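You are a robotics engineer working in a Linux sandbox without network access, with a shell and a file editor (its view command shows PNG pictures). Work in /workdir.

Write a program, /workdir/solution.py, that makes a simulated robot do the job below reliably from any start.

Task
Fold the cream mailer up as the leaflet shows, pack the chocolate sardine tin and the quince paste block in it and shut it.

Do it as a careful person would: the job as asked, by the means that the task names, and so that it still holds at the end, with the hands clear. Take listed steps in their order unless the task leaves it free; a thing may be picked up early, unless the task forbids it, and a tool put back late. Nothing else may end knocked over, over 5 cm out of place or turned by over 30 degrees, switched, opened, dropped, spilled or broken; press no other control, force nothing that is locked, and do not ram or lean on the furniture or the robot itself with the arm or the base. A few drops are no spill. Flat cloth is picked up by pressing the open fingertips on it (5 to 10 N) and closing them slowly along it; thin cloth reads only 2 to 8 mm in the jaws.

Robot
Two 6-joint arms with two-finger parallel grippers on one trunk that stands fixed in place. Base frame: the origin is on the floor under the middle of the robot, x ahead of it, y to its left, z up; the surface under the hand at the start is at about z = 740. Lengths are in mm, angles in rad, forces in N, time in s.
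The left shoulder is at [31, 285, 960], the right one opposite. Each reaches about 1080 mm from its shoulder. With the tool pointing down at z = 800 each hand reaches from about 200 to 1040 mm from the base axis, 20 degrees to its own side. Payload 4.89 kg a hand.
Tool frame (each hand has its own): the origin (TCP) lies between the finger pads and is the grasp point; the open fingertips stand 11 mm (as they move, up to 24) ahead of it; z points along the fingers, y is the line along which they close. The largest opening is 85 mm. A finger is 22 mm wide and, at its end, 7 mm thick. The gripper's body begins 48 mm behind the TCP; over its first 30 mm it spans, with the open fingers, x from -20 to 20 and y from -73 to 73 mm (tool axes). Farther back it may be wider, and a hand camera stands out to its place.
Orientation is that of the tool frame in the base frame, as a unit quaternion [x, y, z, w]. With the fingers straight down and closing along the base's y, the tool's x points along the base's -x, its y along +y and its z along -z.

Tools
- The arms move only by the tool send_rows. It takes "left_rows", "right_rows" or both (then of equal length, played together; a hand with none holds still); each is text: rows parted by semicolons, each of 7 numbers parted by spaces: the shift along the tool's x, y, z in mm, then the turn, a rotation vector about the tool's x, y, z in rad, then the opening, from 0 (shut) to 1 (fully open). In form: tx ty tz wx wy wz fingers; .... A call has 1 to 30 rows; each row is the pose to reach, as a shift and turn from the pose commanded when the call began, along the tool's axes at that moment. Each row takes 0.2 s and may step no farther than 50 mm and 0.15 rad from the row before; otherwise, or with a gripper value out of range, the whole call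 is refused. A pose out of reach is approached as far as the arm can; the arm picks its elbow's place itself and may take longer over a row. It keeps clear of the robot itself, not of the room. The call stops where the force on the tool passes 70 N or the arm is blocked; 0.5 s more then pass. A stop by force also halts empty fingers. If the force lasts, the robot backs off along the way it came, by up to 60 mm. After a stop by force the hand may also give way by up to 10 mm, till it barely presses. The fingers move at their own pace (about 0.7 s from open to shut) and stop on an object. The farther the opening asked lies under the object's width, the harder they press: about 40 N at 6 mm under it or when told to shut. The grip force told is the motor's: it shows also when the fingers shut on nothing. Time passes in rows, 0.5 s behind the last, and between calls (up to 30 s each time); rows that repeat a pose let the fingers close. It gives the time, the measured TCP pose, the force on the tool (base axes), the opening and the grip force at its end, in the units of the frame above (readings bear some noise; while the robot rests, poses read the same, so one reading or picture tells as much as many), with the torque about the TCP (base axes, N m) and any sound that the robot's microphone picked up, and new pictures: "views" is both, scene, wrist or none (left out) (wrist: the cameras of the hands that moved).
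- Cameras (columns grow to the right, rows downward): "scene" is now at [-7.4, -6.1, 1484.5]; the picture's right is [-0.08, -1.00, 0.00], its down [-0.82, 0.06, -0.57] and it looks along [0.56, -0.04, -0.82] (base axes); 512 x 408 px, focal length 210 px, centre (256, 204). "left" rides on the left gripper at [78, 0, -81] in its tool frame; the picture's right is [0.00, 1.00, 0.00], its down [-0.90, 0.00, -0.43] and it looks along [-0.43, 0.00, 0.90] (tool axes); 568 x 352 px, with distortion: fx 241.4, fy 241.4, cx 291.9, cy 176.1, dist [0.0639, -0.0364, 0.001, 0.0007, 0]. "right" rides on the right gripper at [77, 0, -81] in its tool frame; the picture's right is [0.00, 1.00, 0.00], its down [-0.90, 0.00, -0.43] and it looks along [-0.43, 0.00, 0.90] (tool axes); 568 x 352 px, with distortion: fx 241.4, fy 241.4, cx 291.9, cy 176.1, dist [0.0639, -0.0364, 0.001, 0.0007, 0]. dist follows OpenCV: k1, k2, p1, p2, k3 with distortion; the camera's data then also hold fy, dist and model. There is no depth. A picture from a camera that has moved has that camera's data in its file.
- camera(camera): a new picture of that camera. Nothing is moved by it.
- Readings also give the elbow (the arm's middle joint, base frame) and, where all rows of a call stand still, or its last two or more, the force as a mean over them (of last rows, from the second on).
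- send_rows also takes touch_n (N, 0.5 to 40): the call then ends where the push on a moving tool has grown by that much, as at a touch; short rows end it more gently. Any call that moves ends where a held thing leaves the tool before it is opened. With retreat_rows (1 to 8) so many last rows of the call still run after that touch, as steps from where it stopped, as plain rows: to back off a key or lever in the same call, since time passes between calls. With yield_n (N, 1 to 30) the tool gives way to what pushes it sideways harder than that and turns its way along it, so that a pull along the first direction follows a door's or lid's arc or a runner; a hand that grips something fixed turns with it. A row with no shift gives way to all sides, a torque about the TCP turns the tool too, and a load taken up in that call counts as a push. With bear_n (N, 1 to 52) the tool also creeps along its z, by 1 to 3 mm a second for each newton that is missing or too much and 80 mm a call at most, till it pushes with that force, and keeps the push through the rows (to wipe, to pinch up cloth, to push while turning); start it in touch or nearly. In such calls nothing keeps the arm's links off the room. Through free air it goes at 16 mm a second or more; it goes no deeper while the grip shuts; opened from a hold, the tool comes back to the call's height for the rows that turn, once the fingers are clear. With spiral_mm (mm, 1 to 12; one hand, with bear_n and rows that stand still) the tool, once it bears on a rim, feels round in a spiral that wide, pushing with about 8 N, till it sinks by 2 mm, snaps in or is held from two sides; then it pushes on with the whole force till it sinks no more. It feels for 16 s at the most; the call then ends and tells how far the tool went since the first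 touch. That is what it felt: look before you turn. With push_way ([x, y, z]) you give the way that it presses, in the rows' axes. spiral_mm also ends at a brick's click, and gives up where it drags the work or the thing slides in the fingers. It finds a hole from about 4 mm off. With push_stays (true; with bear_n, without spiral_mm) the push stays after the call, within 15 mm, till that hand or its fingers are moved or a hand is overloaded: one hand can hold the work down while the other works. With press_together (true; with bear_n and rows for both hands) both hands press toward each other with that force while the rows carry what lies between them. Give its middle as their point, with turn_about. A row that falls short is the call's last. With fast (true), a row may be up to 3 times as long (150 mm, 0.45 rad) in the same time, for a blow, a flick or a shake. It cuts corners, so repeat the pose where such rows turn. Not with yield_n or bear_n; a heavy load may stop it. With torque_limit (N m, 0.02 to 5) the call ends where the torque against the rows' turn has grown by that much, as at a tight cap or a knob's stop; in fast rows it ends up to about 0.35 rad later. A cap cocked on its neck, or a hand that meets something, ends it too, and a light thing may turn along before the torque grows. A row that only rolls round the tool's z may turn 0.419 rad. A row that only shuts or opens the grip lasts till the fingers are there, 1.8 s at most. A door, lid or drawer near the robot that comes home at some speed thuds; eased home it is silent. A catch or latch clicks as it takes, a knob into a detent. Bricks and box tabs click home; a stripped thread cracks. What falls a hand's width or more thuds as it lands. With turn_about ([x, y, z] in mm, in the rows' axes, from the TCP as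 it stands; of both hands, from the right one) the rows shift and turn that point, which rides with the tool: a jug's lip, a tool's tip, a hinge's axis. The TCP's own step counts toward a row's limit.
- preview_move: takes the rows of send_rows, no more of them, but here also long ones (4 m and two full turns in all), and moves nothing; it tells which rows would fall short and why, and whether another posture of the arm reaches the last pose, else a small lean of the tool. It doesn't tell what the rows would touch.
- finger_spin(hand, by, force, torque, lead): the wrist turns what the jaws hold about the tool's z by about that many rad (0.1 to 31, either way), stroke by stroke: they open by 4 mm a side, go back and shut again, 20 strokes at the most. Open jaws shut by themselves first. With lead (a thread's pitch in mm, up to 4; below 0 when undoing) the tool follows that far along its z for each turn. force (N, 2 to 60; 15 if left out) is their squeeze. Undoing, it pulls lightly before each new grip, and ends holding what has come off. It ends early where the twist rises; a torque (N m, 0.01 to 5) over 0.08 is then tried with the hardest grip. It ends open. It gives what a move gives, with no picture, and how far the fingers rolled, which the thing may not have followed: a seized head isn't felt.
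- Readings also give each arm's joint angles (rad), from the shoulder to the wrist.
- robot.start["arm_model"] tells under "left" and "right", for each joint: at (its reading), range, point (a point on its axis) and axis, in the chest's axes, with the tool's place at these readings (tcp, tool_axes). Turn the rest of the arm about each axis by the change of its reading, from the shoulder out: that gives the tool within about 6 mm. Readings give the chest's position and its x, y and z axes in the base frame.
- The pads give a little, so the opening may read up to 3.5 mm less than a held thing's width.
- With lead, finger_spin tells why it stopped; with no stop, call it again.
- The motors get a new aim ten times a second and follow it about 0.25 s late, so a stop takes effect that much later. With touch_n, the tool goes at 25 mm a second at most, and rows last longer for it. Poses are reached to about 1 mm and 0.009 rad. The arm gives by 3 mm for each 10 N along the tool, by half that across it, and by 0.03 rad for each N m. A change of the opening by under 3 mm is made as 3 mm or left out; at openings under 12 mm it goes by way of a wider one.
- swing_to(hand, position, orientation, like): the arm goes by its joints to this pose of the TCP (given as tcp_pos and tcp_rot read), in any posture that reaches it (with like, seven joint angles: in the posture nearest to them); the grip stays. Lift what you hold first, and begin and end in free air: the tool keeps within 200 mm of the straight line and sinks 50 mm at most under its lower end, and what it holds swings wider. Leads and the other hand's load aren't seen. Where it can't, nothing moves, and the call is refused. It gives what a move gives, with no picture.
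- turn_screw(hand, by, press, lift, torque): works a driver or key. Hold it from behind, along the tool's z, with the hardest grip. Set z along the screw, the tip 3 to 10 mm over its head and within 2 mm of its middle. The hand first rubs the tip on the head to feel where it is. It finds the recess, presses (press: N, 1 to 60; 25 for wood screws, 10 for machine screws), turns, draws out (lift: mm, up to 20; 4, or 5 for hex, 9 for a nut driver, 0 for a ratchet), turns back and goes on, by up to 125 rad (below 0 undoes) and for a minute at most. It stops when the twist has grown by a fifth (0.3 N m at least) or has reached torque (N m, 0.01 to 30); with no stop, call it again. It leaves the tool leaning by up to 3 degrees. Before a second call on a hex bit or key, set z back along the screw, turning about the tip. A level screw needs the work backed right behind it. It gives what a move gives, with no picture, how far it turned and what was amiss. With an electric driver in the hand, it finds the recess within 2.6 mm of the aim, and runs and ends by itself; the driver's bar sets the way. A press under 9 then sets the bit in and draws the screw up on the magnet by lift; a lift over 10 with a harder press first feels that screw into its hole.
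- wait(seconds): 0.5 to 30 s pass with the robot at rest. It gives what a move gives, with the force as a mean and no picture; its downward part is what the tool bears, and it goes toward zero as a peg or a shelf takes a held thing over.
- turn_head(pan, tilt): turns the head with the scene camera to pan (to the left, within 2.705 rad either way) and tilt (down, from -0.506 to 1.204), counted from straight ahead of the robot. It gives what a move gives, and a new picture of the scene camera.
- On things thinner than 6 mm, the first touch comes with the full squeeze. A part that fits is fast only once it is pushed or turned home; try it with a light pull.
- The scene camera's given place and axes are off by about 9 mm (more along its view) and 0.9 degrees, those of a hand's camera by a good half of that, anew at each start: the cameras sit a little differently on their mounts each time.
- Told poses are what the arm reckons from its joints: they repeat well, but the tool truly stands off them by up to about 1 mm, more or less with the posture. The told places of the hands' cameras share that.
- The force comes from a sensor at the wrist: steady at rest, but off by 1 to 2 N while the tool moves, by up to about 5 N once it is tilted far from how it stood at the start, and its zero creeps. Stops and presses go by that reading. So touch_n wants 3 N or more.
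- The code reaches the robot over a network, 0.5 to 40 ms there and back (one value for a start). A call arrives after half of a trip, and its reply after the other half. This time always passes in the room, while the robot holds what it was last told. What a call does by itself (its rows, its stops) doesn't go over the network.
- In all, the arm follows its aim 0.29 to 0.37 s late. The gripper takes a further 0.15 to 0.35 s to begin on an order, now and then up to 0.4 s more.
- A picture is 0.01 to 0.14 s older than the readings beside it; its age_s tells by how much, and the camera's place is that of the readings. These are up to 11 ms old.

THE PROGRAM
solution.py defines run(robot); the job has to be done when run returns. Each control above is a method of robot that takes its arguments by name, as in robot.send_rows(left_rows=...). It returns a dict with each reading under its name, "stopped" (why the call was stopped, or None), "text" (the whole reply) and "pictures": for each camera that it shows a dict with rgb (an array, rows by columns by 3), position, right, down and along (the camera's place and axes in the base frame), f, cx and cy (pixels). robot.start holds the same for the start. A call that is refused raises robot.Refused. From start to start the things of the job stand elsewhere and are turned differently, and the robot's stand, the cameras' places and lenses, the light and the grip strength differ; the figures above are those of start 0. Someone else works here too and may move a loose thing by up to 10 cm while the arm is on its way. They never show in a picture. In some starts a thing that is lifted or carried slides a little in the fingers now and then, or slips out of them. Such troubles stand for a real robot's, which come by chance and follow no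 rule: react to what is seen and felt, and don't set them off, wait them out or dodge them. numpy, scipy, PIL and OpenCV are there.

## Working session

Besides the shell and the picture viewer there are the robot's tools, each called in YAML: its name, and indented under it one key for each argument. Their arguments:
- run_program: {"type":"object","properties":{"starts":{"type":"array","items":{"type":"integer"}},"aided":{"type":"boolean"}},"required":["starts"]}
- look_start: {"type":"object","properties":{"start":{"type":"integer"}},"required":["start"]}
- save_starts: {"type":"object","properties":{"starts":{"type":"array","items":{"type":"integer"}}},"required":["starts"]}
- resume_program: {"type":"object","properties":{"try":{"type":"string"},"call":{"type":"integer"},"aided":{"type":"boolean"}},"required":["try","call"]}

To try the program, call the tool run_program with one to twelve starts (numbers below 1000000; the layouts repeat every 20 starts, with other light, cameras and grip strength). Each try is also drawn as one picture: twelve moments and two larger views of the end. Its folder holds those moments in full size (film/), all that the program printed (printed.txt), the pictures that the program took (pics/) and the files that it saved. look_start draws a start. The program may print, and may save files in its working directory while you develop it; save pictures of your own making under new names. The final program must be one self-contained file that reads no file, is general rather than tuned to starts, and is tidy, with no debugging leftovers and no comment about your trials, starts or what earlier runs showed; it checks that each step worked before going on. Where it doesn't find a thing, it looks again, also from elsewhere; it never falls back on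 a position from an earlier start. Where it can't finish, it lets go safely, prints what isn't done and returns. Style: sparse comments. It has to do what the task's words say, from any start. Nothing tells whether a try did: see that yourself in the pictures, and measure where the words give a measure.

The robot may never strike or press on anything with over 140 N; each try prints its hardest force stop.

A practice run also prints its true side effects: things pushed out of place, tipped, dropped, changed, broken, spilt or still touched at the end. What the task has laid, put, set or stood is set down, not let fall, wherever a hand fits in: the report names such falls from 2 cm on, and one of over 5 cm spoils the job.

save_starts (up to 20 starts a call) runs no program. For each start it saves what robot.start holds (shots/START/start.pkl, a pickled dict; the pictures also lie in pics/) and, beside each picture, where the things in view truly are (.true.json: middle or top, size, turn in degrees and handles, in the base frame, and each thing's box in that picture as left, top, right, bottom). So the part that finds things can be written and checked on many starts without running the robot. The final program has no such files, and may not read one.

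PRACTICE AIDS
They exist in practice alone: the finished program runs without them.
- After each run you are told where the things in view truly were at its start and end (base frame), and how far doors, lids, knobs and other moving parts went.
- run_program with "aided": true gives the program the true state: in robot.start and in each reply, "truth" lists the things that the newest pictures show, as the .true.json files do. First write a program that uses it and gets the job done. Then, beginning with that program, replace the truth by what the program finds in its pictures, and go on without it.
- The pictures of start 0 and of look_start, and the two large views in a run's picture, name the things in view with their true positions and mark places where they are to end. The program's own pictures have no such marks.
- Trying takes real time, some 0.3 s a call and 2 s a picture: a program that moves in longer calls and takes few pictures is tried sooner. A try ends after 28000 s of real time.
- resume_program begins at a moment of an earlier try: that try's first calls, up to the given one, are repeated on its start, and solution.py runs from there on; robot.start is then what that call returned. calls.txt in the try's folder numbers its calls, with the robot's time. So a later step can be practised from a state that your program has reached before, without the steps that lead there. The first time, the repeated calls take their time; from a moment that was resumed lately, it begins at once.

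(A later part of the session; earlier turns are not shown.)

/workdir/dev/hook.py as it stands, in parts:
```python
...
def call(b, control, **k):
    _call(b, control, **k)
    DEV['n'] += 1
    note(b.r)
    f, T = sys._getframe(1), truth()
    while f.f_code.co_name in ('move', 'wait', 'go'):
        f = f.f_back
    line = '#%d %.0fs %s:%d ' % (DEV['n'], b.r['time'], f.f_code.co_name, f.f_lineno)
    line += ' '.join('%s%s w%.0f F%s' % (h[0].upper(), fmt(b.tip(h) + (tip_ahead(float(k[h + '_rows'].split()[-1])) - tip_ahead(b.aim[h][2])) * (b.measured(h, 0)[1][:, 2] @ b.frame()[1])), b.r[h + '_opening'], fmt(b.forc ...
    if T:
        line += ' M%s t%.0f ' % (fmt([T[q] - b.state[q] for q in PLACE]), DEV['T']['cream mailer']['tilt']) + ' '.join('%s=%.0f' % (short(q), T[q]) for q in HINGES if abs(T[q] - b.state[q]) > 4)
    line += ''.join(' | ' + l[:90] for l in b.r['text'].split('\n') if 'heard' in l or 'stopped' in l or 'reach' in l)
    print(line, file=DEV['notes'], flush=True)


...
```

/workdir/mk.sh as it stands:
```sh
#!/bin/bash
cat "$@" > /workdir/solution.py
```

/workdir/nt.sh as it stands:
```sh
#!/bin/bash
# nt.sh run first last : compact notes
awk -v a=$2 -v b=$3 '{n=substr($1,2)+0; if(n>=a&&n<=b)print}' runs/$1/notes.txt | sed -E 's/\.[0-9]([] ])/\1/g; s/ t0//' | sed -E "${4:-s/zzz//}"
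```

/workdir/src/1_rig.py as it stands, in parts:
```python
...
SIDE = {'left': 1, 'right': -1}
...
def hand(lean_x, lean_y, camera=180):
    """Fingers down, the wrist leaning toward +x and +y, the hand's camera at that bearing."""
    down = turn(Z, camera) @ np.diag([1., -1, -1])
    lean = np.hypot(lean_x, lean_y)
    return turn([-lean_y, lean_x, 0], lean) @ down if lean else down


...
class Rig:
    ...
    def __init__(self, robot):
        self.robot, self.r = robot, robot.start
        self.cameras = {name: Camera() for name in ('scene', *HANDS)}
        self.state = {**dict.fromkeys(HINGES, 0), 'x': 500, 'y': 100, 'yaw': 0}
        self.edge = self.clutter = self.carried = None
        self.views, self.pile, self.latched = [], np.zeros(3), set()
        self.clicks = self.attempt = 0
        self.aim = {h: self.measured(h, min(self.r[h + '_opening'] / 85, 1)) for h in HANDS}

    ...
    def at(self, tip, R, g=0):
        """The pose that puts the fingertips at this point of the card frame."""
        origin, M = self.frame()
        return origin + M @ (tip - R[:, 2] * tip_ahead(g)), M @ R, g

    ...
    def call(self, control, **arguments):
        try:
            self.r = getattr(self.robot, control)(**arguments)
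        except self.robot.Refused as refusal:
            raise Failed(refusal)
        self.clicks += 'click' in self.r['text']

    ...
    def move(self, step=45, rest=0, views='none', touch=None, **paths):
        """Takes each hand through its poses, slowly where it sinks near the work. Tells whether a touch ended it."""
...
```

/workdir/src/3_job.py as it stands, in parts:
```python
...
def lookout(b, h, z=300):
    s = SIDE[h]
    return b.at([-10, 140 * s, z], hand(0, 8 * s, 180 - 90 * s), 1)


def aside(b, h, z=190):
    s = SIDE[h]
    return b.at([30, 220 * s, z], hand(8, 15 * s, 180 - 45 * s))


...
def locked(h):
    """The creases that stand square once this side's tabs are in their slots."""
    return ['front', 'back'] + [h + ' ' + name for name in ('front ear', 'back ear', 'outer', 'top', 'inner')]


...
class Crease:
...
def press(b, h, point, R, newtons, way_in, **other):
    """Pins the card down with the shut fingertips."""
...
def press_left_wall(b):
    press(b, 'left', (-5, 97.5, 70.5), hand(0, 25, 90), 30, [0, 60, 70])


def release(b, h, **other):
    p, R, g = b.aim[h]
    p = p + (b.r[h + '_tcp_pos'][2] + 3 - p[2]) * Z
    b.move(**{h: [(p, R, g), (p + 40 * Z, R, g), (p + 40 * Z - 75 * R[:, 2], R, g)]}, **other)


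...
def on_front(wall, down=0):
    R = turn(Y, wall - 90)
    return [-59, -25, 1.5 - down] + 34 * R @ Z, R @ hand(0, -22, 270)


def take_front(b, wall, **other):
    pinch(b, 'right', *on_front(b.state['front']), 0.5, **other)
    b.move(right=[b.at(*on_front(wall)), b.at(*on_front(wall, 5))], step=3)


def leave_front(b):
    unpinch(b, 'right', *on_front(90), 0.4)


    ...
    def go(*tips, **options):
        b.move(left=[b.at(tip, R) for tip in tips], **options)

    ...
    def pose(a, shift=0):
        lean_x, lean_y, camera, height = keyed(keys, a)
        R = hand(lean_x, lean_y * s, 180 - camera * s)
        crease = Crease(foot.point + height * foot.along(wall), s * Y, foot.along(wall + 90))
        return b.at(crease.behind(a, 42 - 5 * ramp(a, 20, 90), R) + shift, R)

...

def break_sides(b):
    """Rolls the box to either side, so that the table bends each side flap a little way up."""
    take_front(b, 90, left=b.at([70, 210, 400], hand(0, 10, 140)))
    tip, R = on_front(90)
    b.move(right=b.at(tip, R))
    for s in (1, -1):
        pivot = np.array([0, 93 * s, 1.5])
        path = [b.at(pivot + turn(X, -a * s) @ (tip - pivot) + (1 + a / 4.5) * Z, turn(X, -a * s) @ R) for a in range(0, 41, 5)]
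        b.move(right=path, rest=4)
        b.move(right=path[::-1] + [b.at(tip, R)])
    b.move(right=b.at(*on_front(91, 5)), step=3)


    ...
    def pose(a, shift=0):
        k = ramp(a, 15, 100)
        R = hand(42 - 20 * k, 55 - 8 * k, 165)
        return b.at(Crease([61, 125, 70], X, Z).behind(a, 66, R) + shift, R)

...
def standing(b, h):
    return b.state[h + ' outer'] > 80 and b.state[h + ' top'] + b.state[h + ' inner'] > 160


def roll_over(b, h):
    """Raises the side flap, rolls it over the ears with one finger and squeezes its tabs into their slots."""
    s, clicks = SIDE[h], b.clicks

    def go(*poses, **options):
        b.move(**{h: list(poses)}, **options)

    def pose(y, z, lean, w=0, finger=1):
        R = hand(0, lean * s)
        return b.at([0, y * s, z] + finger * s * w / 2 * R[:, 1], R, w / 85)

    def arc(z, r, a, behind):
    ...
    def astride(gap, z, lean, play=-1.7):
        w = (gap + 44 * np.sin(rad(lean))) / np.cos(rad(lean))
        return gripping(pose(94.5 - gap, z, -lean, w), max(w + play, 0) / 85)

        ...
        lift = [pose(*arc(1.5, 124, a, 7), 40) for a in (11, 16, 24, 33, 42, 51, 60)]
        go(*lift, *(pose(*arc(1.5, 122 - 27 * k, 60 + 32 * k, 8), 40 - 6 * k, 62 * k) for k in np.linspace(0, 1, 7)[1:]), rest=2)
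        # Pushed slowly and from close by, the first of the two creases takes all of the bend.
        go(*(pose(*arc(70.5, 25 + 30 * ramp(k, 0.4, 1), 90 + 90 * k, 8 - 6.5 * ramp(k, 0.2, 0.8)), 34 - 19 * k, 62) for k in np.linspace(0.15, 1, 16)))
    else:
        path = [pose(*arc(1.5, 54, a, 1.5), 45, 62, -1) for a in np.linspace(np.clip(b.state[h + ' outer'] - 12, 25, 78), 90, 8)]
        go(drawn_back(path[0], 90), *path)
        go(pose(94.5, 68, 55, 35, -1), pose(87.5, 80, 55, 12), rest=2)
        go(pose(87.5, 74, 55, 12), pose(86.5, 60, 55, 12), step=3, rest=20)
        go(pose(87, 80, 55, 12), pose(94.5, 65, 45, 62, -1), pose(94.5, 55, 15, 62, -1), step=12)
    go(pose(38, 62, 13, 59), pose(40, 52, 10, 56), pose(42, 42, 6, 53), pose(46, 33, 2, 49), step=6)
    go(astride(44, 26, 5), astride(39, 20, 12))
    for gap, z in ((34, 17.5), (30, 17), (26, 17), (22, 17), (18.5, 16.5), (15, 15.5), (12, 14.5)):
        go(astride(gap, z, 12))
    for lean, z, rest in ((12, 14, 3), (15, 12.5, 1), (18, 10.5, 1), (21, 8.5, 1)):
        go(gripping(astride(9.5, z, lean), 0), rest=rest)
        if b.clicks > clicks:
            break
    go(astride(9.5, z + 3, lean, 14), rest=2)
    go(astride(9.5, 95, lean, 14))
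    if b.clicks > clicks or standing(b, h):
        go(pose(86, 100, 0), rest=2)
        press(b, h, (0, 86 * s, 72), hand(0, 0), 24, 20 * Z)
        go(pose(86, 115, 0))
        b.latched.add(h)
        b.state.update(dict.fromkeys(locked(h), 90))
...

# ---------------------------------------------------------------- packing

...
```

```bash
cd /workdir; python3 - <<'E'
p='/workdir/src/3_job.py'; s=open(p).read()
s=s.replace("    s, clicks = SIDE[h], b.clicks\n","    s = SIDE[h]\n").replace("pose(86.5, 60, 55, 12)","pose(86.5, 58.5, 55, 12)")
a=s.index("        if b.clicks > clicks:\n            break"); e=s.index("# ---------------------------------------------------------------- packing")
s=s[:a]+'''        if b.clicked:
            break
    go(astride(9.5, z + 3, lean, 14), rest=2)
    go(astride(9.5, 95, lean, 14))


def press_home(b, h):
    y, R = 86 * SIDE[h], hand(0, 0)
    b.move(**{h: b.at([0, y, 105], R)}, rest=2)
    press(b, h, (0, y, 72), R, 25, 20 * Z)
    b.move(**{h: b.at([0, y, 115], R)})


def side_wall(b, h):
    if b.state[h + ' outer'] < 30 and b.attempt and not b.latched:
        break_sides(b)
    elif h == 'left':
        # The rolled top only passes between walls that do not lean in.
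        take_front(b, 87.5, left=aside(b, h))
    else:
        b.move(right=aside(b, h))
        press_left_wall(b)
    if standing(b, h):
        press_home(b, h)
    if not b.clicked:
        roll_over(b, h)
    if b.clicked or standing(b, h):
        press_home(b, h)
        b.latched.add(h)
        b.state.update(dict.fromkeys(locked(h), 90))
        b.clicked = False
    if h == 'left':
        leave_front(b)
    else:
        release(b, 'left')


'''+s[e:]
s=s.replace("b.move(right=b.at(*on_front(91, 5)), step=3)","b.move(right=b.at(*on_front(HELD, 5)), step=3)")
open(p,'w').write(s)
p='/workdir/src/1_rig.py'; s=open(p).read()
s=s.replace("        self.clicks = self.attempt = 0\n","        self.clicked, self.attempt = False, 0\n").replace("self.clicks += 'click' in self.r['text']","self.clicked |= 'click' in self.r['text']")
open(p,'w').write(s)
E
grep -n "HELD\|take_front\|on_front\|clicks" src/*.py dev/dry.py
```

```text
src/3_job.py:132:def on_front(wall, down=0):
src/3_job.py:137:def take_front(b, wall, **other):
src/3_job.py:138:    pinch(b, 'right', *on_front(b.state['front']), 0.5, **other)
src/3_job.py:139:    b.move(right=[b.at(*on_front(wall)), b.at(*on_front(wall, 5))], step=3)
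src/3_job.py:143:    unpinch(b, 'right', *on_front(90), 0.4)
src/3_job.py:344:        take_front(b, 88, left=aside(b, h))
src/3_job.py:358:    take_front(b, 90, left=b.at([70, 210, 400], hand(0, 10, 140)))
src/3_job.py:359:    tip, R = on_front(90)
src/3_job.py:366:    b.move(right=b.at(*on_front(HELD, 5)), step=3)
src/3_job.py:443:        take_front(b, 87.5, left=aside(b, h))
```

```bash
cd /workdir; python3 - <<'E'
p='/workdir/src/3_job.py'; s=open(p).read()
s=s.replace("def break_sides(b):","def break_sides(b, wall):").replace("on_front(HELD, 5)","on_front(wall, 5)")
s=s.replace("    break_sides(b)\n    b.move(left=[aside","    break_sides(b, 91)\n    b.move(left=[aside")
old=s[s.index("def side_wall"):s.index("    if standing(b, h):\n        press_home")]
s=s.replace(old,'''def side_wall(b, h):
    # The front wall is held a little short of upright, so that the rolled top passes inside it.
    if h == 'right':
        b.move(right=aside(b, h))
        press_left_wall(b)
    elif b.attempt and b.state['left outer'] < 30:
        break_sides(b, 87.5)
    else:
        take_front(b, 87.5, left=aside(b, h))
''')
open(p,'w').write(s)
p='/workdir/dev/hook.py'; s=open(p).read()
s=s.replace("if abs(T[q] - b.state[q]) > 4)\n    line += ''.join(' | '","if abs(T[q] - b.state[q]) > 4)\n        line += ' f%.1f b%.1f' % (T['front'], T['back']) * (f.f_code.co_name == 'roll_over')\n    line += ''.join(' | '")
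open(p,'w').write(s)
E
grep -n "f%.1f" dev/hook.py; cat dev/dry.py | head -40; ./mk.sh src/*.py dev/hook.py; python3 dev/dry.py 2>&1 | grep -v "  card" | cut -c1-200
```

```text
55:        line += ' f%.1f b%.1f' % (T['front'], T['back']) * (f.f_code.co_name == 'roll_over')
"dry.py [first last]: run the steps on a mock robot (no physics); arm clearances on the canonical layouts, hand-to-card clearances on the ways in and out"
import sys, glob, pickle; sys.path.insert(0,'/workdir/dev')
import numpy as np
from scipy.spatial.transform import Rotation as Rot
import replay, g6, geo
ns={}
for f in sorted(glob.glob('/workdir/src/*.py')): exec(compile(open(f).read(),f,'exec'),ns)
O=np.array([400,150,740.]); rows=[]; marks={}
class Mock:
    Refused=KeyError
    def __init__(s): s.start=dict(pickle.load(open('/workdir/shots/0/start.pkl','rb'))); s.r=s.start; s.n=0; s.g={'left':1,'right':1}
    def send_rows(s,**k):
        s.n+=1; f=sys._getframe(3)
        while f.f_code.co_name in("move","go"): f=f.f_back
        marks[s.n]='%s:%d'%(f.f_code.co_name,f.f_lineno)
        r0=s.r; s.r=dict(s.r,stopped=None,text=''); V={h:[np.array(x.split(),float) for x in k[h+'_rows'].split(';')] for h in('left','right') if h+'_rows' in k}
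        for i in range(len(next(iter(V.values())))):
            for h in V:
                v=V[h][i]; R=Rot.from_quat(r0[h+'_tcp_rot']); s.g[h]=v[6]
                if i: assert np.linalg.norm(v[:3]-V[h][i-1][:3])<50
                s.r[h+'_tcp_pos']=np.array(r0[h+'_tcp_pos'])+R.apply(v[:3]); s.r[h+'_tcp_rot']=(R*Rot.from_rotvec(v[3:6])).as_quat(); s.r[h+'_opening']=85*v[6]+(3 if v[6]<.1 else 6 if v[6]<.65 else 0)
            row=[s.n]
            for h in('left','right'):
                R=Rot.from_quat(s.r[h+'_tcp_rot']); tip=s.r[h+'_tcp_pos']+R.as_matrix()[:,2]*geo.tip_ahead(s.g[h])-O
                row+=[*tip,*R.as_rotvec(),s.g[h]]
            rows.append(np.array(row)); s.r['time']+=.2
        s.r['time']+=.5
        return s.r
    def wait(s,seconds): s.r=dict(s.r,time=s.r['time']+seconds); return s.r
m=Mock(); b=ns['Rig'](m); b.state.update(x=400,y=150); b.edge=(np.array([310,150,740.]),0); b.clutter=np.zeros((0,3))
ns['Rig'].force=lambda b,h:np.array([0,0,max(0,(72 if b.tip(h)[1]>90 else 3)-b.tip(h)[2])*2.7])
ns['feel_wing']=lambda b,R:ns['WING_EDGE']+6.5*ns['WING_OUT']
ns['adjust']=lambda *a:1; ns['hand_views']=lambda *a:[]; ns['Rig'].view=lambda *a:None
def find(item,view,z): return None if z>800 else np.array([450,-230,748,-123.])
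ns['Item'].find=find
def look(): b.move(**{h:ns['lookout'](b,h) for h in('left','right')},rest=2)
look(); S=list(ns['steps'](b)); first,last=map(int,sys.argv[1:3]) if sys.argv[1:] else (0,99)
GN={'front':'front','back':'back','lid':'lid','tuck':'tuck'}
for h,n in(('left','L'),('right','R')): GN.update({h+' front ear':'fe'+n,h+' back ear':'be'+n,h+' wing':'wing'+n,h+' outer':'out'+n,h+' top':'top'+n,h+' inner':'in'+n})
def thin(R):
== 0 lay the card at the edge of the table 15 s
== 1 fold the front wall 34 s
== 2 fold the back wall 42 s
  hands 19 back_wall:297
== 3 fold the right ears in 42 s
== 4 fold the left ears in 39 s
== 5 set the walls upright 36 s
== 6 roll the left wall over 34 s
  hands 30 roll_over:420
== 7 roll the right wall over 36 s
== 8 pack the quince paste block 26 s
== 9 pack the chocolate sardine tin 24 s
== 10 fold the right wing 21 s
== 11 fold the left wing 21 s
== 12 fold the tuck 23 s
== 13 shut the lid 40 s
total 435 s
```

```bash
cd /workdir
grep -c RESUME solution.py; grep -n "^RESUME" solution.py
```

```text
4
1202:RESUME = globals().get('RESUME')
```

run_program:
  starts: [200,201,202,203,204,205]
  aided: true

```text
start 200: the program ran to its end; ended at 587 s after 225 calls; force stops 0; side effects: none; picture: runs/058_start200/film.png
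truly, at the start (base frame, mm): cream mailer middle [441.0, 120.0, 741.0], turned -113.0 degrees; chocolate sardine tin middle [579.0, -199.0, 758.0], turned -58.0 degrees; cream mailer inside top [445.0, 119.0, 743.0], turned -113.0 degrees; quince paste block middle [503.0, -253.0, 758.0], turned -51.0 degrees; cream mailer left back ear middle [571.0, 192.0, 741.0], turned to 0.0 degrees (shut 90.0, open 0.0); cream mailer left lid wing middle [654.0, 148.0, 741.0], turned to 0.0 degrees (shut 90.0, open 0.0); order board middle [541.0, -226.0, 744.0], turned -54.0 degrees; cream mailer back wall middle [527.0, 84.0, 741.0], turned to -0.0 degrees (shut 90.0, open 0.0); cream mailer lid middle [612.0, 49.0, 741.0], turned to -0.0 degrees (shut 90.0, open 0.0); cream mailer left outer wall middle [490.0, 239.0, 741.0], turned to -0.0 degrees (shut 90.0, open 0.0); cream mailer left wall top middle [505.0, 273.0, 741.0], turned to 0.0 degrees (shut 90.0, open 0.0); leaflet middle [858.0, 186.0, 873.0], turned -91.0 degrees; cream mailer left inner wall middle [520.0, 308.0, 741.0], turned to 0.0 degrees (shut 90.0, open 0.0); cream mailer tuck flap middle [693.0, 15.0, 741.0], turned to -0.0 degrees (shut 90.0, open 0.0); cream mailer right lid wing middle [570.0, -51.0, 741.0], turned to 0.0 degrees (shut 90.0, open 0.0); cream mailer right back ear middle [481.0, -22.0, 741.0], turned to 0.0 degrees (shut 90.0, open 0.0)
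truly, at the end (base frame, mm): cream mailer left wall top middle [389.0, 209.0, 810.0], turned to 93.7 degrees (shut 90.0, open 0.0); cream mailer right wall top middle [387.0, 29.0, 810.0], turned to 94.3 degrees (shut 90.0, open 0.0); cream mailer left lid wing middle [390.0, 199.0, 783.0], turned to 93.5 degrees (shut 90.0, open 0.0); cream mailer right lid wing middle [389.0, 39.0, 783.0], turned to 93.5 degrees (shut 90.0, open 0.0); cream mailer left outer wall middle [389.0, 213.0, 776.0], turned to 89.6 degrees (shut 90.0, open 0.0); cream mailer right outer wall middle [387.0, 26.0, 776.0], turned to 89.6 degrees (shut 90.0, open 0.0); cream mailer left inner wall middle [389.0, 205.0, 776.0], turned to 85.7 degrees (shut 90.0, open 0.0); cream mailer lid middle [389.0, 119.0, 808.0], turned to 91.3 degrees (shut 90.0, open 0.0); cream mailer right inner wall middle [387.0, 33.0, 776.0], turned to 85.1 degrees (shut 90.0, open 0.0); cream mailer front wall middle [329.0, 120.0, 776.0], turned to 89.3 degrees (shut 90.0, open 0.0); cream mailer tuck flap middle [332.0, 120.0, 775.0], turned to 88.3 degrees (shut 90.0, open 0.0); cream mailer back wall middle [447.0, 118.0, 776.0], turned to 91.0 degrees (shut 90.0, open 0.0); order board middle [541.0, -226.0, 744.0], turned -54.0 degrees
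truly, parts that move: cream mailer left back ear turns from 90 (shut) to 0 (open) degrees: 0 at the start, -73.8 to 152.3 on the way, 89.5 at the end; cream mailer left lid wing turns from 90 (shut) to 0 (open) degrees: 0 at the start, 0 to 160.8 on the way, 93.5 at the end; cream mailer back wall turns from 90 (shut) to 0 (open) degrees: -0 at the start, -0 to 159.9 on the way, 91 at the end; cream mailer lid turns from 90 (shut) to 0 (open) degrees: -0 at the start, -70.3 to 91.3 on the way, 91.3 at the end; cream mailer left outer wall turns from 90 (shut) to 0 (open) degrees: -0 at the start, -0 to 90.4 on the way, 89.6 at the end; cream mailer left wall top turns from 90 (shut) to 0 (open) degrees: 0 at the start, 0 to 99.2 on the way, 93.7 at the end; cream mailer left inner wall turns from 90 (shut) to 0 (open) degrees: 0 at the start, 0 to 102.1 on the way, 85.7 at the end; cream mailer tuck flap turns from 90 (shut) to 0 (open) degrees: -0 at the start, -0.2 to 113.6 on the way, 88.3 at the end
L1 #3 11s survey [442 120 -23] edge 285/-0.5 m[0.76]  err[0.4 0.2 -0.1]
L15 #225 587s shut-lid m[0.66] lid=92 tuck=79 err[0.4 -0.2 0.1]tuck-9
real 1249

start 201: the program ran to its end; ended at 702 s after 280 calls; force stops 1, the hardest at 70 N; side effects: none; picture: runs/058_start201/film.png
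truly, at the start (base frame, mm): cream mailer middle [444.0, 214.0, 741.0], turned -87.0 degrees; chocolate sardine tin middle [583.0, -130.0, 758.0], turned -12.0 degrees; cream mailer inside top [448.0, 214.0, 743.0], turned -87.0 degrees; quince paste block middle [571.0, -223.0, 758.0], turned -5.0 degrees; order board middle [577.0, -177.0, 744.0], turned -8.0 degrees; cream mailer left lid wing middle [623.0, 332.0, 741.0], turned to 0.0 degrees (shut 90.0, open 0.0); cream mailer left back ear middle [530.0, 335.0, 741.0], turned to 0.0 degrees (shut 90.0, open 0.0); cream mailer tuck flap middle [717.0, 229.0, 741.0], turned to -0.0 degrees (shut 90.0, open 0.0); cream mailer lid middle [629.0, 224.0, 741.0], turned to -0.0 degrees (shut 90.0, open 0.0); leaflet middle [863.0, 169.0, 873.0], turned -89.0 degrees; cream mailer back wall middle [538.0, 219.0, 741.0], turned to -0.0 degrees (shut 90.0, open 0.0); cream mailer left wall top middle [435.0, 379.0, 741.0], turned to 0.0 degrees (shut 90.0, open 0.0); cream mailer left inner wall middle [433.0, 417.0, 741.0], turned to 0.0 degrees (shut 90.0, open 0.0); cream mailer left outer wall middle [437.0, 342.0, 741.0], turned to -0.0 degrees (shut 90.0, open 0.0); cream mailer right inner wall middle [455.0, 11.0, 741.0], turned to 0.0 degrees (shut 90.0, open 0.0); cream mailer right lid wing middle [635.0, 117.0, 741.0], turned to 0.0 degrees (shut 90.0, open 0.0)
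truly, at the end (base frame, mm): cream mailer middle [394.0, 212.0, 741.0], turned -87.0 degrees; cream mailer left lid wing middle [387.0, 292.0, 823.0], turned to 93.1 degrees (shut 90.0, open 0.0); cream mailer right lid wing middle [396.0, 131.0, 823.0], turned to 92.2 degrees (shut 90.0, open 0.0); cream mailer tuck flap middle [330.0, 208.0, 867.0], turned to 52.5 degrees (shut 90.0, open 0.0); cream mailer left wall top middle [389.0, 302.0, 810.0], turned to 93.6 degrees (shut 90.0, open 0.0); cream mailer right wall top middle [399.0, 122.0, 810.0], turned to 93.9 degrees (shut 90.0, open 0.0); cream mailer lid middle [406.0, 212.0, 843.0], turned to 54.8 degrees (shut 90.0, open 0.0); cream mailer left outer wall middle [389.0, 305.0, 776.0], turned to 89.6 degrees (shut 90.0, open 0.0); cream mailer right outer wall middle [399.0, 118.0, 776.0], turned to 89.6 degrees (shut 90.0, open 0.0); cream mailer front wall middle [336.0, 208.0, 776.0], turned to 90.6 degrees (shut 90.0, open 0.0); cream mailer back wall middle [453.0, 215.0, 776.0], turned to 90.2 degrees (shut 90.0, open 0.0); order board middle [577.0, -177.0, 744.0], turned -8.0 degrees
truly, parts that move: cream mailer left lid wing turns from 90 (shut) to 0 (open) degrees: 0 at the start, 0 to 160.2 on the way, 93.1 at the end; cream mailer left back ear turns from 90 (shut) to 0 (open) degrees: 0 at the start, -72.4 to 152 on the way, 89.5 at the end; cream mailer tuck flap turns from 90 (shut) to 0 (open) degrees: -0 at the start, -0.9 to 113 on the way, 52.5 at the end; cream mailer lid turns from 90 (shut) to 0 (open) degrees: -0 at the start, -68.6 to 87 on the way, 54.8 at the end; cream mailer back wall turns from 90 (shut) to 0 (open) degrees: -0 at the start, -0 to 159.5 on the way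, 90.2 at the end; cream mailer left wall top turns from 90 (shut) to 0 (open) degrees: 0 at the start, 0 to 99.6 on the way, 93.6 at the end; cream mailer left inner wall turns from 90 (shut) to 0 (open) degrees: 0 at the start, 0 to 110 on the way, 85.8 at the end; cream mailer left outer wall turns from 90 (shut) to 0 (open) degrees: -0 at the start, -0 to 90.4 on the way, 89.6 at the end
L1 #3 11s survey [443 213 3] edge 282/0.0 m[0.75]  err[-0.6 -0.4 0.0]
L14 #209 529s fold-tuck m[0.64] tuck=60 err[-2.5 -0.0 -0.1]ri+5
L16 #240 609s shut-lid m[0.63]  err[-0.6 -0.5 0.0]
#247 failed: stopped in row 8 (left hand): the force on the tool passed its limit at 70 N (the readings are from after the 
L17 #254 633s shut-lid m[0.62] tuck=65 err[-0.5 -0.5 0.1]
L18 #267 668s shut-lid m[0.63] tuck=53 err[-1.2 -0.5 0.0]
L19 #280 702s shut-lid m[0.63]  err[-1.0 -0.4 0.1]
#280 failed: it did not work in five goes
Not done: shut the lid. (it did not work in five goes)
real 1581

start 202: the program ran to its end; ended at 589 s after 227 calls; force stops 0; side effects: none; picture: runs/058_start202/film.png
truly, at the start (base frame, mm): cream mailer middle [450.0, 80.0, 741.0], turned -64.0 degrees; chocolate sardine tin middle [536.0, -350.0, 758.0], turned -93.0 degrees; cream mailer inside top [453.0, 82.0, 743.0], turned -64.0 degrees; quince paste block middle [442.0, -352.0, 758.0], turned -86.0 degrees; cream mailer lid middle [616.0, 162.0, 741.0], turned to -0.0 degrees (shut 90.0, open 0.0); cream mailer right lid wing middle [664.0, 65.0, 741.0], turned to 0.0 degrees (shut 90.0, open 0.0); cream mailer back wall middle [534.0, 122.0, 741.0], turned to -0.0 degrees (shut 90.0, open 0.0); cream mailer right back ear middle [584.0, 16.0, 741.0], turned to 0.0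 degrees (shut 90.0, open 0.0); cream mailer tuck flap middle [695.0, 201.0, 741.0], turned to -0.0 degrees (shut 90.0, open 0.0); order board middle [489.0, -351.0, 744.0], turned -89.0 degrees; leaflet middle [855.0, 74.0, 873.0], turned -90.0 degrees; cream mailer left lid wing middle [569.0, 259.0, 741.0], turned to 0.0 degrees (shut 90.0, open 0.0); cream mailer left back ear middle [481.0, 225.0, 741.0], turned to 0.0 degrees (shut 90.0, open 0.0); cream mailer right outer wall middle [506.0, -35.0, 741.0], turned to -0.0 degrees (shut 90.0, open 0.0); cream mailer right wall top middle [523.0, -69.0, 741.0], turned to 0.0 degrees (shut 90.0, open 0.0); cream mailer right inner wall middle [539.0, -102.0, 741.0], turned to 0.0 degrees (shut 90.0, open 0.0)
truly, at the end (base frame, mm): cream mailer right wall top middle [383.0, -3.0, 810.0], turned to 93.4 degrees (shut 90.0, open 0.0); cream mailer left wall top middle [379.0, 178.0, 810.0], turned to 93.7 degrees (shut 90.0, open 0.0); cream mailer right lid wing middle [384.0, 7.0, 783.0], turned to 94.1 degrees (shut 90.0, open 0.0); cream mailer left lid wing middle [381.0, 168.0, 783.0], turned to 92.8 degrees (shut 90.0, open 0.0); cream mailer right outer wall middle [383.0, -6.0, 776.0], turned to 89.6 degrees (shut 90.0, open 0.0); cream mailer left outer wall middle [379.0, 181.0, 776.0], turned to 89.6 degrees (shut 90.0, open 0.0); cream mailer right inner wall middle [383.0, 1.0, 776.0], turned to 86.0 degrees (shut 90.0, open 0.0); cream mailer left inner wall middle [379.0, 174.0, 776.0], turned to 85.7 degrees (shut 90.0, open 0.0); cream mailer lid middle [382.0, 87.0, 808.0], turned to 91.4 degrees (shut 90.0, open 0.0); cream mailer front wall middle [322.0, 86.0, 776.0], turned to 89.5 degrees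 (shut 90.0, open 0.0); cream mailer tuck flap middle [325.0, 86.0, 775.0], turned to 88.2 degrees (shut 90.0, open 0.0); cream mailer back wall middle [439.0, 89.0, 776.0], turned to 90.9 degrees (shut 90.0, open 0.0); order board middle [489.0, -351.0, 744.0], turned -89.0 degrees
truly, parts that move: cream mailer lid turns from 90 (shut) to 0 (open) degrees: -0 at the start, -69.4 to 91.4 on the way, 91.4 at the end; cream mailer right lid wing turns from 90 (shut) to 0 (open) degrees: 0 at the start, 0 to 161.7 on the way, 94.1 at the end; cream mailer back wall turns from 90 (shut) to 0 (open) degrees: -0 at the start, -0 to 159.4 on the way, 90.9 at the end; cream mailer right back ear turns from 90 (shut) to 0 (open) degrees: 0 at the start, -72.4 to 155.9 on the way, 89.5 at the end; cream mailer tuck flap turns from 90 (shut) to 0 (open) degrees: -0 at the start, -0.2 to 113.8 on the way, 88.2 at the end; cream mailer left lid wing turns from 90 (shut) to 0 (open) degrees: 0 at the start, 0 to 159.4 on the way, 92.8 at the end; cream mailer left back ear turns from 90 (shut) to 0 (open) degrees: 0 at the start, -72.4 to 153.1 on the way, 89.5 at the end; cream mailer right outer wall turns from 90 (shut) to 0 (open) degrees: -0 at the start, -0 to 90.4 on the way, 89.6 at the end
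L1 #3 11s survey [450 80 26] edge 283/-0.5 m[0.76]  err[-0.1 0.3 0.0]
L15 #227 589s shut-lid m[0.64] lid=92 tuck=79 err[-0.4 -0.3 -0.3]tuck-9
real 1281

start 203: the program ran to its end; ended at 812 s after 332 calls; force stops 0; side effects: none; picture: runs/058_start203/film.png
truly, at the start (base frame, mm): cream mailer middle [403.0, 107.0, 741.0], turned -78.0 degrees; chocolate sardine tin middle [444.0, -314.0, 758.0], turned 149.0 degrees; cream mailer inside top [407.0, 107.0, 743.0], turned -78.0 degrees; quince paste block middle [487.0, -230.0, 758.0], turned 156.0 degrees; cream mailer lid middle [584.0, 145.0, 741.0], turned to -0.0 degrees (shut 90.0, open 0.0); cream mailer back wall middle [494.0, 126.0, 741.0], turned to -0.0 degrees (shut 90.0, open 0.0); cream mailer right lid wing middle [607.0, 40.0, 741.0], turned to 0.0 degrees (shut 90.0, open 0.0); cream mailer right back ear middle [517.0, 12.0, 741.0], turned to 0.0 degrees (shut 90.0, open 0.0); cream mailer tuck flap middle [671.0, 163.0, 741.0], turned to -0.0 degrees (shut 90.0, open 0.0); cream mailer left lid wing middle [562.0, 250.0, 741.0], turned to 0.0 degrees (shut 90.0, open 0.0); cream mailer left back ear middle [469.0, 239.0, 741.0], turned to 0.0 degrees (shut 90.0, open 0.0); leaflet middle [807.0, 122.0, 873.0], turned -88.0 degrees; cream mailer right outer wall middle [429.0, -19.0, 741.0], turned to -0.0 degrees (shut 90.0, open 0.0); cream mailer right wall top middle [437.0, -56.0, 741.0], turned to 0.0 degrees (shut 90.0, open 0.0); cream mailer left outer wall middle [376.0, 232.0, 741.0], turned to -0.0 degrees (shut 90.0, open 0.0); order board middle [466.0, -272.0, 744.0], turned 153.0 degrees
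truly, at the end (base frame, mm): cream mailer middle [343.0, 133.0, 741.0], turned -86.0 degrees; cream mailer right lid wing middle [345.0, 52.0, 822.0], turned to 92.3 degrees (shut 90.0, open 0.0); cream mailer left lid wing middle [333.0, 213.0, 822.0], turned to 93.5 degrees (shut 90.0, open 0.0); cream mailer tuck flap middle [278.0, 128.0, 867.0], turned to 52.2 degrees (shut 90.0, open 0.0); cream mailer right wall top middle [349.0, 43.0, 810.0], turned to 92.8 degrees (shut 90.0, open 0.0); cream mailer left wall top middle [336.0, 223.0, 810.0], turned to 93.2 degrees (shut 90.0, open 0.0); cream mailer lid middle [354.0, 134.0, 843.0], turned to 54.9 degrees (shut 90.0, open 0.0); cream mailer right outer wall middle [350.0, 40.0, 776.0], turned to 89.6 degrees (shut 90.0, open 0.0); cream mailer right inner wall middle [349.0, 47.0, 776.0], turned to 86.6 degrees (shut 90.0, open 0.0); cream mailer left outer wall middle [336.0, 227.0, 776.0], turned to 89.6 degrees (shut 90.0, open 0.0); cream mailer front wall middle [284.0, 129.0, 776.0], turned to 90.6 degrees (shut 90.0, open 0.0); cream mailer back wall middle [401.0, 138.0, 776.0], turned to 90.2 degrees (shut 90.0, open 0.0); order board middle [466.0, -272.0, 744.0], turned 153.0 degrees
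truly, parts that move: cream mailer lid turns from 90 (shut) to 0 (open) degrees: -0 at the start, -70.8 to 87.1 on the way, 54.9 at the end; cream mailer back wall turns from 90 (shut) to 0 (open) degrees: -0 at the start, -0 to 160.1 on the way, 90.2 at the end; cream mailer right lid wing turns from 90 (shut) to 0 (open) degrees: 0 at the start, 0 to 159.1 on the way, 92.3 at the end; cream mailer right back ear turns from 90 (shut) to 0 (open) degrees: 0 at the start, -74.6 to 160.1 on the way, 89.5 at the end; cream mailer tuck flap turns from 90 (shut) to 0 (open) degrees: -0 at the start, -0.5 to 114.1 on the way, 52.2 at the end; cream mailer left lid wing turns from 90 (shut) to 0 (open) degrees: 0 at the start, 0 to 161 on the way, 93.5 at the end; cream mailer left back ear turns from 90 (shut) to 0 (open) degrees: 0 at the start, -74.6 to 152.5 on the way, 89.5 at the end; cream mailer right outer wall turns from 90 (shut) to 0 (open) degrees: -0 at the start, -0 to 90.4 on the way, 89.6 at the end
L1 #3 11s survey [403 106 12] edge 234/0.0 m[0.76]  err[0.4 -0.1 0.0]
#62 failed: the wing's edge was not felt
L5 #91 190s fold-back-wall m[0.74] back=87 lid=-38 lbe=-41 rbe=-41 err[0.3 -0.0 0.3]
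L9 #162 392s roll-left-wall m[0.73] lo=89 lt=88 li=92 err[0.4 -0.7 0.3]lfe+5 lt+14 li-13
L10 #177 426s roll-left-wall m[0.72]  err[-0.6 -0.8 0.4]
L18 #293 712s shut-lid m[0.64]  err[-0.6 -0.4 0.3]
L19 #306 746s shut-lid m[0.65]  err[-0.4 -0.3 -0.0]
L20 #319 779s shut-lid m[0.64]  err[-0.2 -0.0 0.2]
L21 #332 812s shut-lid m[0.63]  err[-0.8 -0.1 0.3]
#332 failed: it did not work in five goes
Not done: shut the lid. (it did not work in five goes)
real 1687

start 204: the program ran to its end; ended at 721 s after 277 calls; force stops 0; side effects: none; picture: runs/058_start204/film.png
truly, at the start (base frame, mm): cream mailer middle [367.0, 135.0, 741.0], turned -96.0 degrees; chocolate sardine tin middle [404.0, -269.0, 758.0], turned -128.0 degrees; cream mailer inside top [371.0, 135.0, 743.0], turned -96.0 degrees; quince paste block middle [326.0, -217.0, 758.0], turned -121.0 degrees; cream mailer left lid wing middle [562.0, 224.0, 741.0], turned to 0.0 degrees (shut 90.0, open 0.0); cream mailer lid middle [551.0, 117.0, 741.0], turned to -0.0 degrees (shut 90.0, open 0.0); cream mailer tuck flap middle [639.0, 109.0, 741.0], turned to -0.0 degrees (shut 90.0, open 0.0); leaflet middle [802.0, 117.0, 873.0], turned -90.0 degrees; cream mailer left back ear middle [470.0, 242.0, 741.0], turned to 0.0 degrees (shut 90.0, open 0.0); cream mailer back wall middle [460.0, 126.0, 741.0], turned to -0.0 degrees (shut 90.0, open 0.0); cream mailer right lid wing middle [541.0, 10.0, 741.0], turned to 0.0 degrees (shut 90.0, open 0.0); cream mailer right back ear middle [447.0, 10.0, 741.0], turned to 0.0 degrees (shut 90.0, open 0.0); cream mailer left outer wall middle [379.0, 262.0, 741.0], turned to -0.0 degrees (shut 90.0, open 0.0); cream mailer left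 wall top middle [383.0, 300.0, 741.0], turned to 0.0 degrees (shut 90.0, open 0.0); cream mailer left inner wall middle [386.0, 337.0, 741.0], turned to 0.0 degrees (shut 90.0, open 0.0); order board middle [365.0, -243.0, 744.0], turned -124.0 degrees
truly, at the end (base frame, mm): cream mailer middle [345.0, 151.0, 741.0], turned -87.0 degrees; cream mailer right lid wing middle [346.0, 70.0, 823.0], turned to 91.6 degrees (shut 90.0, open 0.0); cream mailer tuck flap middle [281.0, 148.0, 867.0], turned to 52.3 degrees (shut 90.0, open 0.0); cream mailer left lid wing middle [338.0, 232.0, 823.0], turned to 93.6 degrees (shut 90.0, open 0.0); cream mailer right wall top middle [349.0, 61.0, 810.0], turned to 93.9 degrees (shut 90.0, open 0.0); cream mailer left wall top middle [340.0, 242.0, 810.0], turned to 93.7 degrees (shut 90.0, open 0.0); cream mailer lid middle [357.0, 152.0, 844.0], turned to 55.0 degrees (shut 90.0, open 0.0); cream mailer right outer wall middle [350.0, 58.0, 776.0], turned to 89.6 degrees (shut 90.0, open 0.0); cream mailer left outer wall middle [340.0, 245.0, 776.0], turned to 89.6 degrees (shut 90.0, open 0.0); cream mailer front wall middle [286.0, 148.0, 776.0], turned to 90.6 degrees (shut 90.0, open 0.0); cream mailer back wall middle [404.0, 154.0, 776.0], turned to 90.0 degrees (shut 90.0, open 0.0); order board middle [365.0, -243.0, 744.0], turned -124.0 degrees
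truly, parts that move: cream mailer left lid wing turns from 90 (shut) to 0 (open) degrees: 0 at the start, 0 to 161 on the way, 93.6 at the end; cream mailer lid turns from 90 (shut) to 0 (open) degrees: -0 at the start, -68.8 to 87.1 on the way, 55 at the end; cream mailer tuck flap turns from 90 (shut) to 0 (open) degrees: -0 at the start, -0.6 to 114 on the way, 52.3 at the end; cream mailer left back ear turns from 90 (shut) to 0 (open) degrees: 0 at the start, -72.2 to 151.7 on the way, 89.5 at the end; cream mailer back wall turns from 90 (shut) to 0 (open) degrees: -0 at the start, -0 to 159.4 on the way, 90 at the end; cream mailer right lid wing turns from 90 (shut) to 0 (open) degrees: 0 at the start, 0 to 157.8 on the way, 91.6 at the end; cream mailer right back ear turns from 90 (shut) to 0 (open) degrees: 0 at the start, -72.2 to 154.5 on the way, 89.5 at the end; cream mailer left outer wall turns from 90 (shut) to 0 (open) degrees: -0 at the start, -0 to 90.4 on the way, 89.6 at the end
L1 #3 11s survey [366 135 -5] edge 231/-1.0 m[0.76]  err[-0.7 -0.4 0.2]
L16 #238 620s shut-lid m[0.64]  err[-0.3 -0.1 0.1]
L17 #251 654s shut-lid m[0.64]  err[-1.1 -0.4 0.2]
L18 #264 687s shut-lid m[0.64]  err[-1.4 -0.5 0.1]
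L19 #277 721s shut-lid m[0.64]  err[-1.0 -0.0 0.1]
#277 failed: it did not work in five goes
Not done: shut the lid. (it did not work in five goes)
real 1635

start 205: the program ran to its end; ended at 578 s after 232 calls; force stops 0; side effects: none; picture: runs/058_start205/film.png
truly, at the start (base frame, mm): cream mailer middle [371.0, 122.0, 741.0], turned -75.0 degrees; chocolate sardine tin middle [461.0, -312.0, 758.0], turned 158.0 degrees; cream mailer inside top [375.0, 123.0, 743.0], turned -75.0 degrees; quince paste block middle [490.0, -223.0, 758.0], turned 165.0 degrees; order board middle [476.0, -267.0, 744.0], turned 162.0 degrees; cream mailer lid middle [551.0, 170.0, 741.0], turned to -0.0 degrees (shut 90.0, open 0.0); cream mailer tuck flap middle [636.0, 192.0, 741.0], turned to -0.0 degrees (shut 90.0, open 0.0); cream mailer left lid wing middle [523.0, 274.0, 741.0], turned to 0.0 degrees (shut 90.0, open 0.0); leaflet middle [811.0, 147.0, 873.0], turned -88.0 degrees; cream mailer back wall middle [462.0, 146.0, 741.0], turned to -0.0 degrees (shut 90.0, open 0.0); cream mailer right lid wing middle [578.0, 66.0, 741.0], turned to 0.0 degrees (shut 90.0, open 0.0); cream mailer left back ear middle [431.0, 258.0, 741.0], turned to 0.0 degrees (shut 90.0, open 0.0); cream mailer right back ear middle [490.0, 33.0, 741.0], turned to 0.0 degrees (shut 90.0, open 0.0); cream mailer left outer wall middle [338.0, 246.0, 741.0], turned to -0.0 degrees (shut 90.0, open 0.0); cream mailer left wall top middle [329.0, 282.0, 741.0], turned to 0.0 degrees (shut 90.0, open 0.0); cream mailer right outer wall middle [404.0, -2.0, 741.0], turned to -0.0 degrees (shut 90.0, open 0.0)
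truly, at the end (base frame, mm): cream mailer right wall top middle [339.0, 38.0, 810.0], turned to 92.9 degrees (shut 90.0, open 0.0); cream mailer left wall top middle [334.0, 218.0, 810.0], turned to 92.8 degrees (shut 90.0, open 0.0); cream mailer right lid wing middle [340.0, 48.0, 782.0], turned to 93.3 degrees (shut 90.0, open 0.0); cream mailer left lid wing middle [336.0, 209.0, 783.0], turned to 92.5 degrees (shut 90.0, open 0.0); cream mailer right outer wall middle [339.0, 35.0, 776.0], turned to 89.6 degrees (shut 90.0, open 0.0); cream mailer right inner wall middle [339.0, 42.0, 776.0], turned to 86.5 degrees (shut 90.0, open 0.0); cream mailer left outer wall middle [334.0, 222.0, 776.0], turned to 89.6 degrees (shut 90.0, open 0.0); cream mailer lid middle [337.0, 128.0, 808.0], turned to 91.3 degrees (shut 90.0, open 0.0); cream mailer left inner wall middle [334.0, 214.0, 776.0], turned to 86.6 degrees (shut 90.0, open 0.0); cream mailer front wall middle [277.0, 127.0, 776.0], turned to 89.4 degrees (shut 90.0, open 0.0); cream mailer tuck flap middle [280.0, 127.0, 775.0], turned to 88.3 degrees (shut 90.0, open 0.0); cream mailer back wall middle [395.0, 130.0, 776.0], turned to 91.0 degrees (shut 90.0, open 0.0); order board middle [476.0, -267.0, 744.0], turned 162.0 degrees
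truly, parts that move: cream mailer lid turns from 90 (shut) to 0 (open) degrees: -0 at the start, -68.9 to 91.4 on the way, 91.3 at the end; cream mailer tuck flap turns from 90 (shut) to 0 (open) degrees: -0 at the start, -0.5 to 114.1 on the way, 88.3 at the end; cream mailer left lid wing turns from 90 (shut) to 0 (open) degrees: 0 at the start, 0 to 159.1 on the way, 92.5 at the end; cream mailer back wall turns from 90 (shut) to 0 (open) degrees: -0 at the start, -0 to 159.5 on the way, 91 at the end; cream mailer right lid wing turns from 90 (shut) to 0 (open) degrees: 0 at the start, 0 to 160.2 on the way, 93.3 at the end; cream mailer left back ear turns from 90 (shut) to 0 (open) degrees: 0 at the start, -72.5 to 152 on the way, 89.5 at the end; cream mailer right back ear turns from 90 (shut) to 0 (open) degrees: 0 at the start, -72.5 to 156.5 on the way, 89.5 at the end; cream mailer left outer wall turns from 90 (shut) to 0 (open) degrees: -0 at the start, -0 to 90.4 on the way, 89.6 at the end
L1 #3 11s survey [371 123 15] edge 234/0.0 m[0.76]  err[-0.1 0.8 0.0]
L15 #232 578s shut-lid m[0.63] lid=92 tuck=79 err[-1.0 1.3 0.0]tuck-9
real 1316
```

```bash
cd /workdir
for r in 058_start204 058_start205; do grep -n "^L1[45]" runs/$r/notes.txt | cut -c1-140; done; ./nt.sh 058_start204 208 226 | cut -c1-200; echo;  ./nt.sh 058_start205 215 232 | cut -c1-200
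```

```text
237:L14 #207 536s fold-tuck m[0.65] tuck=61 err[-1.9 -0.4 0.0]ri+5
256:L15 #225 586s shut-lid m[0.64] lid=54 tuck=53 err[-0.5 -0.3 0.2]
245:L14 #215 531s fold-tuck m[0.63] tuck=60 err[-2.0 0.7 -0.3]
263:L15 #232 578s shut-lid m[0.63] lid=92 tuck=79 err[-1.0 1.3 0.0]tuck-9
#208 540s press:610 L[-5 97 81] w0 F[-0 1 1] M[2 0 -0] li=86 rt=94 ri=85
#209 542s press:613 L[-4 97 69] w0 F[-4 0 15] M[2 0 -0] li=86 rt=94 ri=85
#210 543s press:617 L[-4 96 69] w0 F[-8 1 32] M[2 0 -0] li=86 rt=94 ri=85
#211 546s lower_lid:1119 R[124 -20 133] w0 F[0 -0 0] M[2 0 -0] li=86 rt=94 ri=85
#212 550s lower_lid:1120 R[-18 -19 117] w0 F[2 0 1] M[2 0 -0] lid=62 li=86 rt=94 ri=85
#213 554s lower_lid:1121  M[2 0 -0] lid=63 li=86 rt=94 ri=85
#214 557s lower_lid:1122 R[42 -20 239] w0 F[1 -0 -0] M[2 0 -0] lid=33 li=86 rt=94 ri=85
#215 560s shut:1135 R[30 -15 186] w60 F[0 0 0] M[2 0 -0] lid=33 li=86 rt=94 ri=85
#216 562s shut:1136 R[-19 -14 147] w60 F[2 -0 0] M[2 0 -0] lid=38 li=86 rt=94 ri=85
#217 565s shut:1137 R[-18 -14 128] w40 F[-2 0 3] M[2 0 -0] lid=49 tuck=103 li=86 rt=94 ri=85
#218 568s shut:1138 R[-33 -13 106] w45 F[2 1 30] M[2 0 -0] lid=57 tuck=107 li=86 rt=94 ri=85
#219 570s shut:1139 R[-32 -14 115] w38 F[0 -1 4] M[2 0 -0] front=85 lid=62 tuck=97 li=86 rt=94 ri=85 | stopped in row 5 (right hand): the held thing left the tool; the commanded pose is now the
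#220 571s shut:1139 L[-3 97 68] w0 F[-5 1 30] R[-38 -15 97] w38 F[2 -0 2] M[2 0 -0] lid=76 li=86 rt=94 ri=85
#221 574s shut:1140 R[-36 -14 78] w40 F[9 -2 16] M[2 0 -0] lid=87 tuck=45 li=86 rt=94 ri=85
#222 580s shut:1141  M[2 0 -0] lid=87 tuck=40 li=86 rt=94 ri=85
#223 582s shut:1142 R[29 -219 188] w0 F[0 0 0] M[3 -0 0] lid=54 tuck=52 li=86 rt=94 ri=85
#224 584s release:631 L[-5 128 178] w0 F[-1 -0 1] M[3 -0 0] lid=54 tuck=52 li=86 rt=94 ri=85
#225 586s look:570 L[-9 140 299] w85 F[-1 0 1] R[-8 -139 298] w85 F[0 -0 0] M[3 -0 0] lid=54 tuck=52 li=86 rt=94 ri=85
#226 591s press:610 L[-4 97 82] w0 F[-1 1 0] M[0 0 -0] li=86 rt=94 ri=85

#215 531s look:570 L[-10 140 299] w85 F[0 1 -0] R[-9 -140 299] w85 F[-0 -0 -0] M[1 -0 -0] tuck=60
#216 536s press:610 L[-5 98 82] w0 F[0 1 -2] M[2 -0 0] 
#217 537s press:613 L[-5 97 68] w0 F[-4 2 9] M[2 -0 0] 
#218 539s press:617 L[-5 97 67] w0 F[-7 2 30] M[2 -0 0] 
#219 542s lower_lid:1119 R[124 -20 132] w0 F[-1 -0 1] M[2 -0 0] 
#220 546s lower_lid:1120 R[-18 -21 118] w0 F[0 1 2] M[2 -0 -0] lid=62
#221 550s lower_lid:1121  M[2 -0 -0] lid=62
#222 552s lower_lid:1122 R[43 -21 239] w0 F[-1 0 0] M[2 -0 -0] lid=34
#223 554s shut:1135 R[30 -16 184] w60 F[-2 -1 1] M[2 -0 -0] lid=34
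#224 556s shut:1136 R[-19 -16 146] w60 F[-0 -1 0] M[2 -0 -0] lid=39
#225 559s shut:1137 R[-18 -15 128] w39 F[-3 0 2] M[2 -0 -0] lid=48 tuck=104
#226 561s shut:1138 R[-34 -15 94] w39 F[-2 2 2] M[2 -0 -0] lid=71 tuck=104
#227 563s shut:1139 R[-39 -16 98] w39 F[1 -0 2] M[2 -0 -0] lid=75 tuck=101
#228 566s shut:1140 R[-40 -15 75] w39 F[1 -0 9] M[2 -0 -0] lid=91 tuck=88
#229 572s shut:1141  M[3 -0 0] lid=91 tuck=88
#230 574s shut:1142 R[29 -221 189] w0 F[-1 -0 -0] M[3 -0 0] lid=91 tuck=88
#231 576s release:631 L[-5 129 178] w0 F[1 1 -2] M[2 -0 0] lid=91 tuck=88
#232 578s look:570 L[-10 139 299] w85 F[0 1 -1] R[-9 -141 299] w85 F[0 -0 -0] M[2 -0 0] lid=91 tuck=88
```

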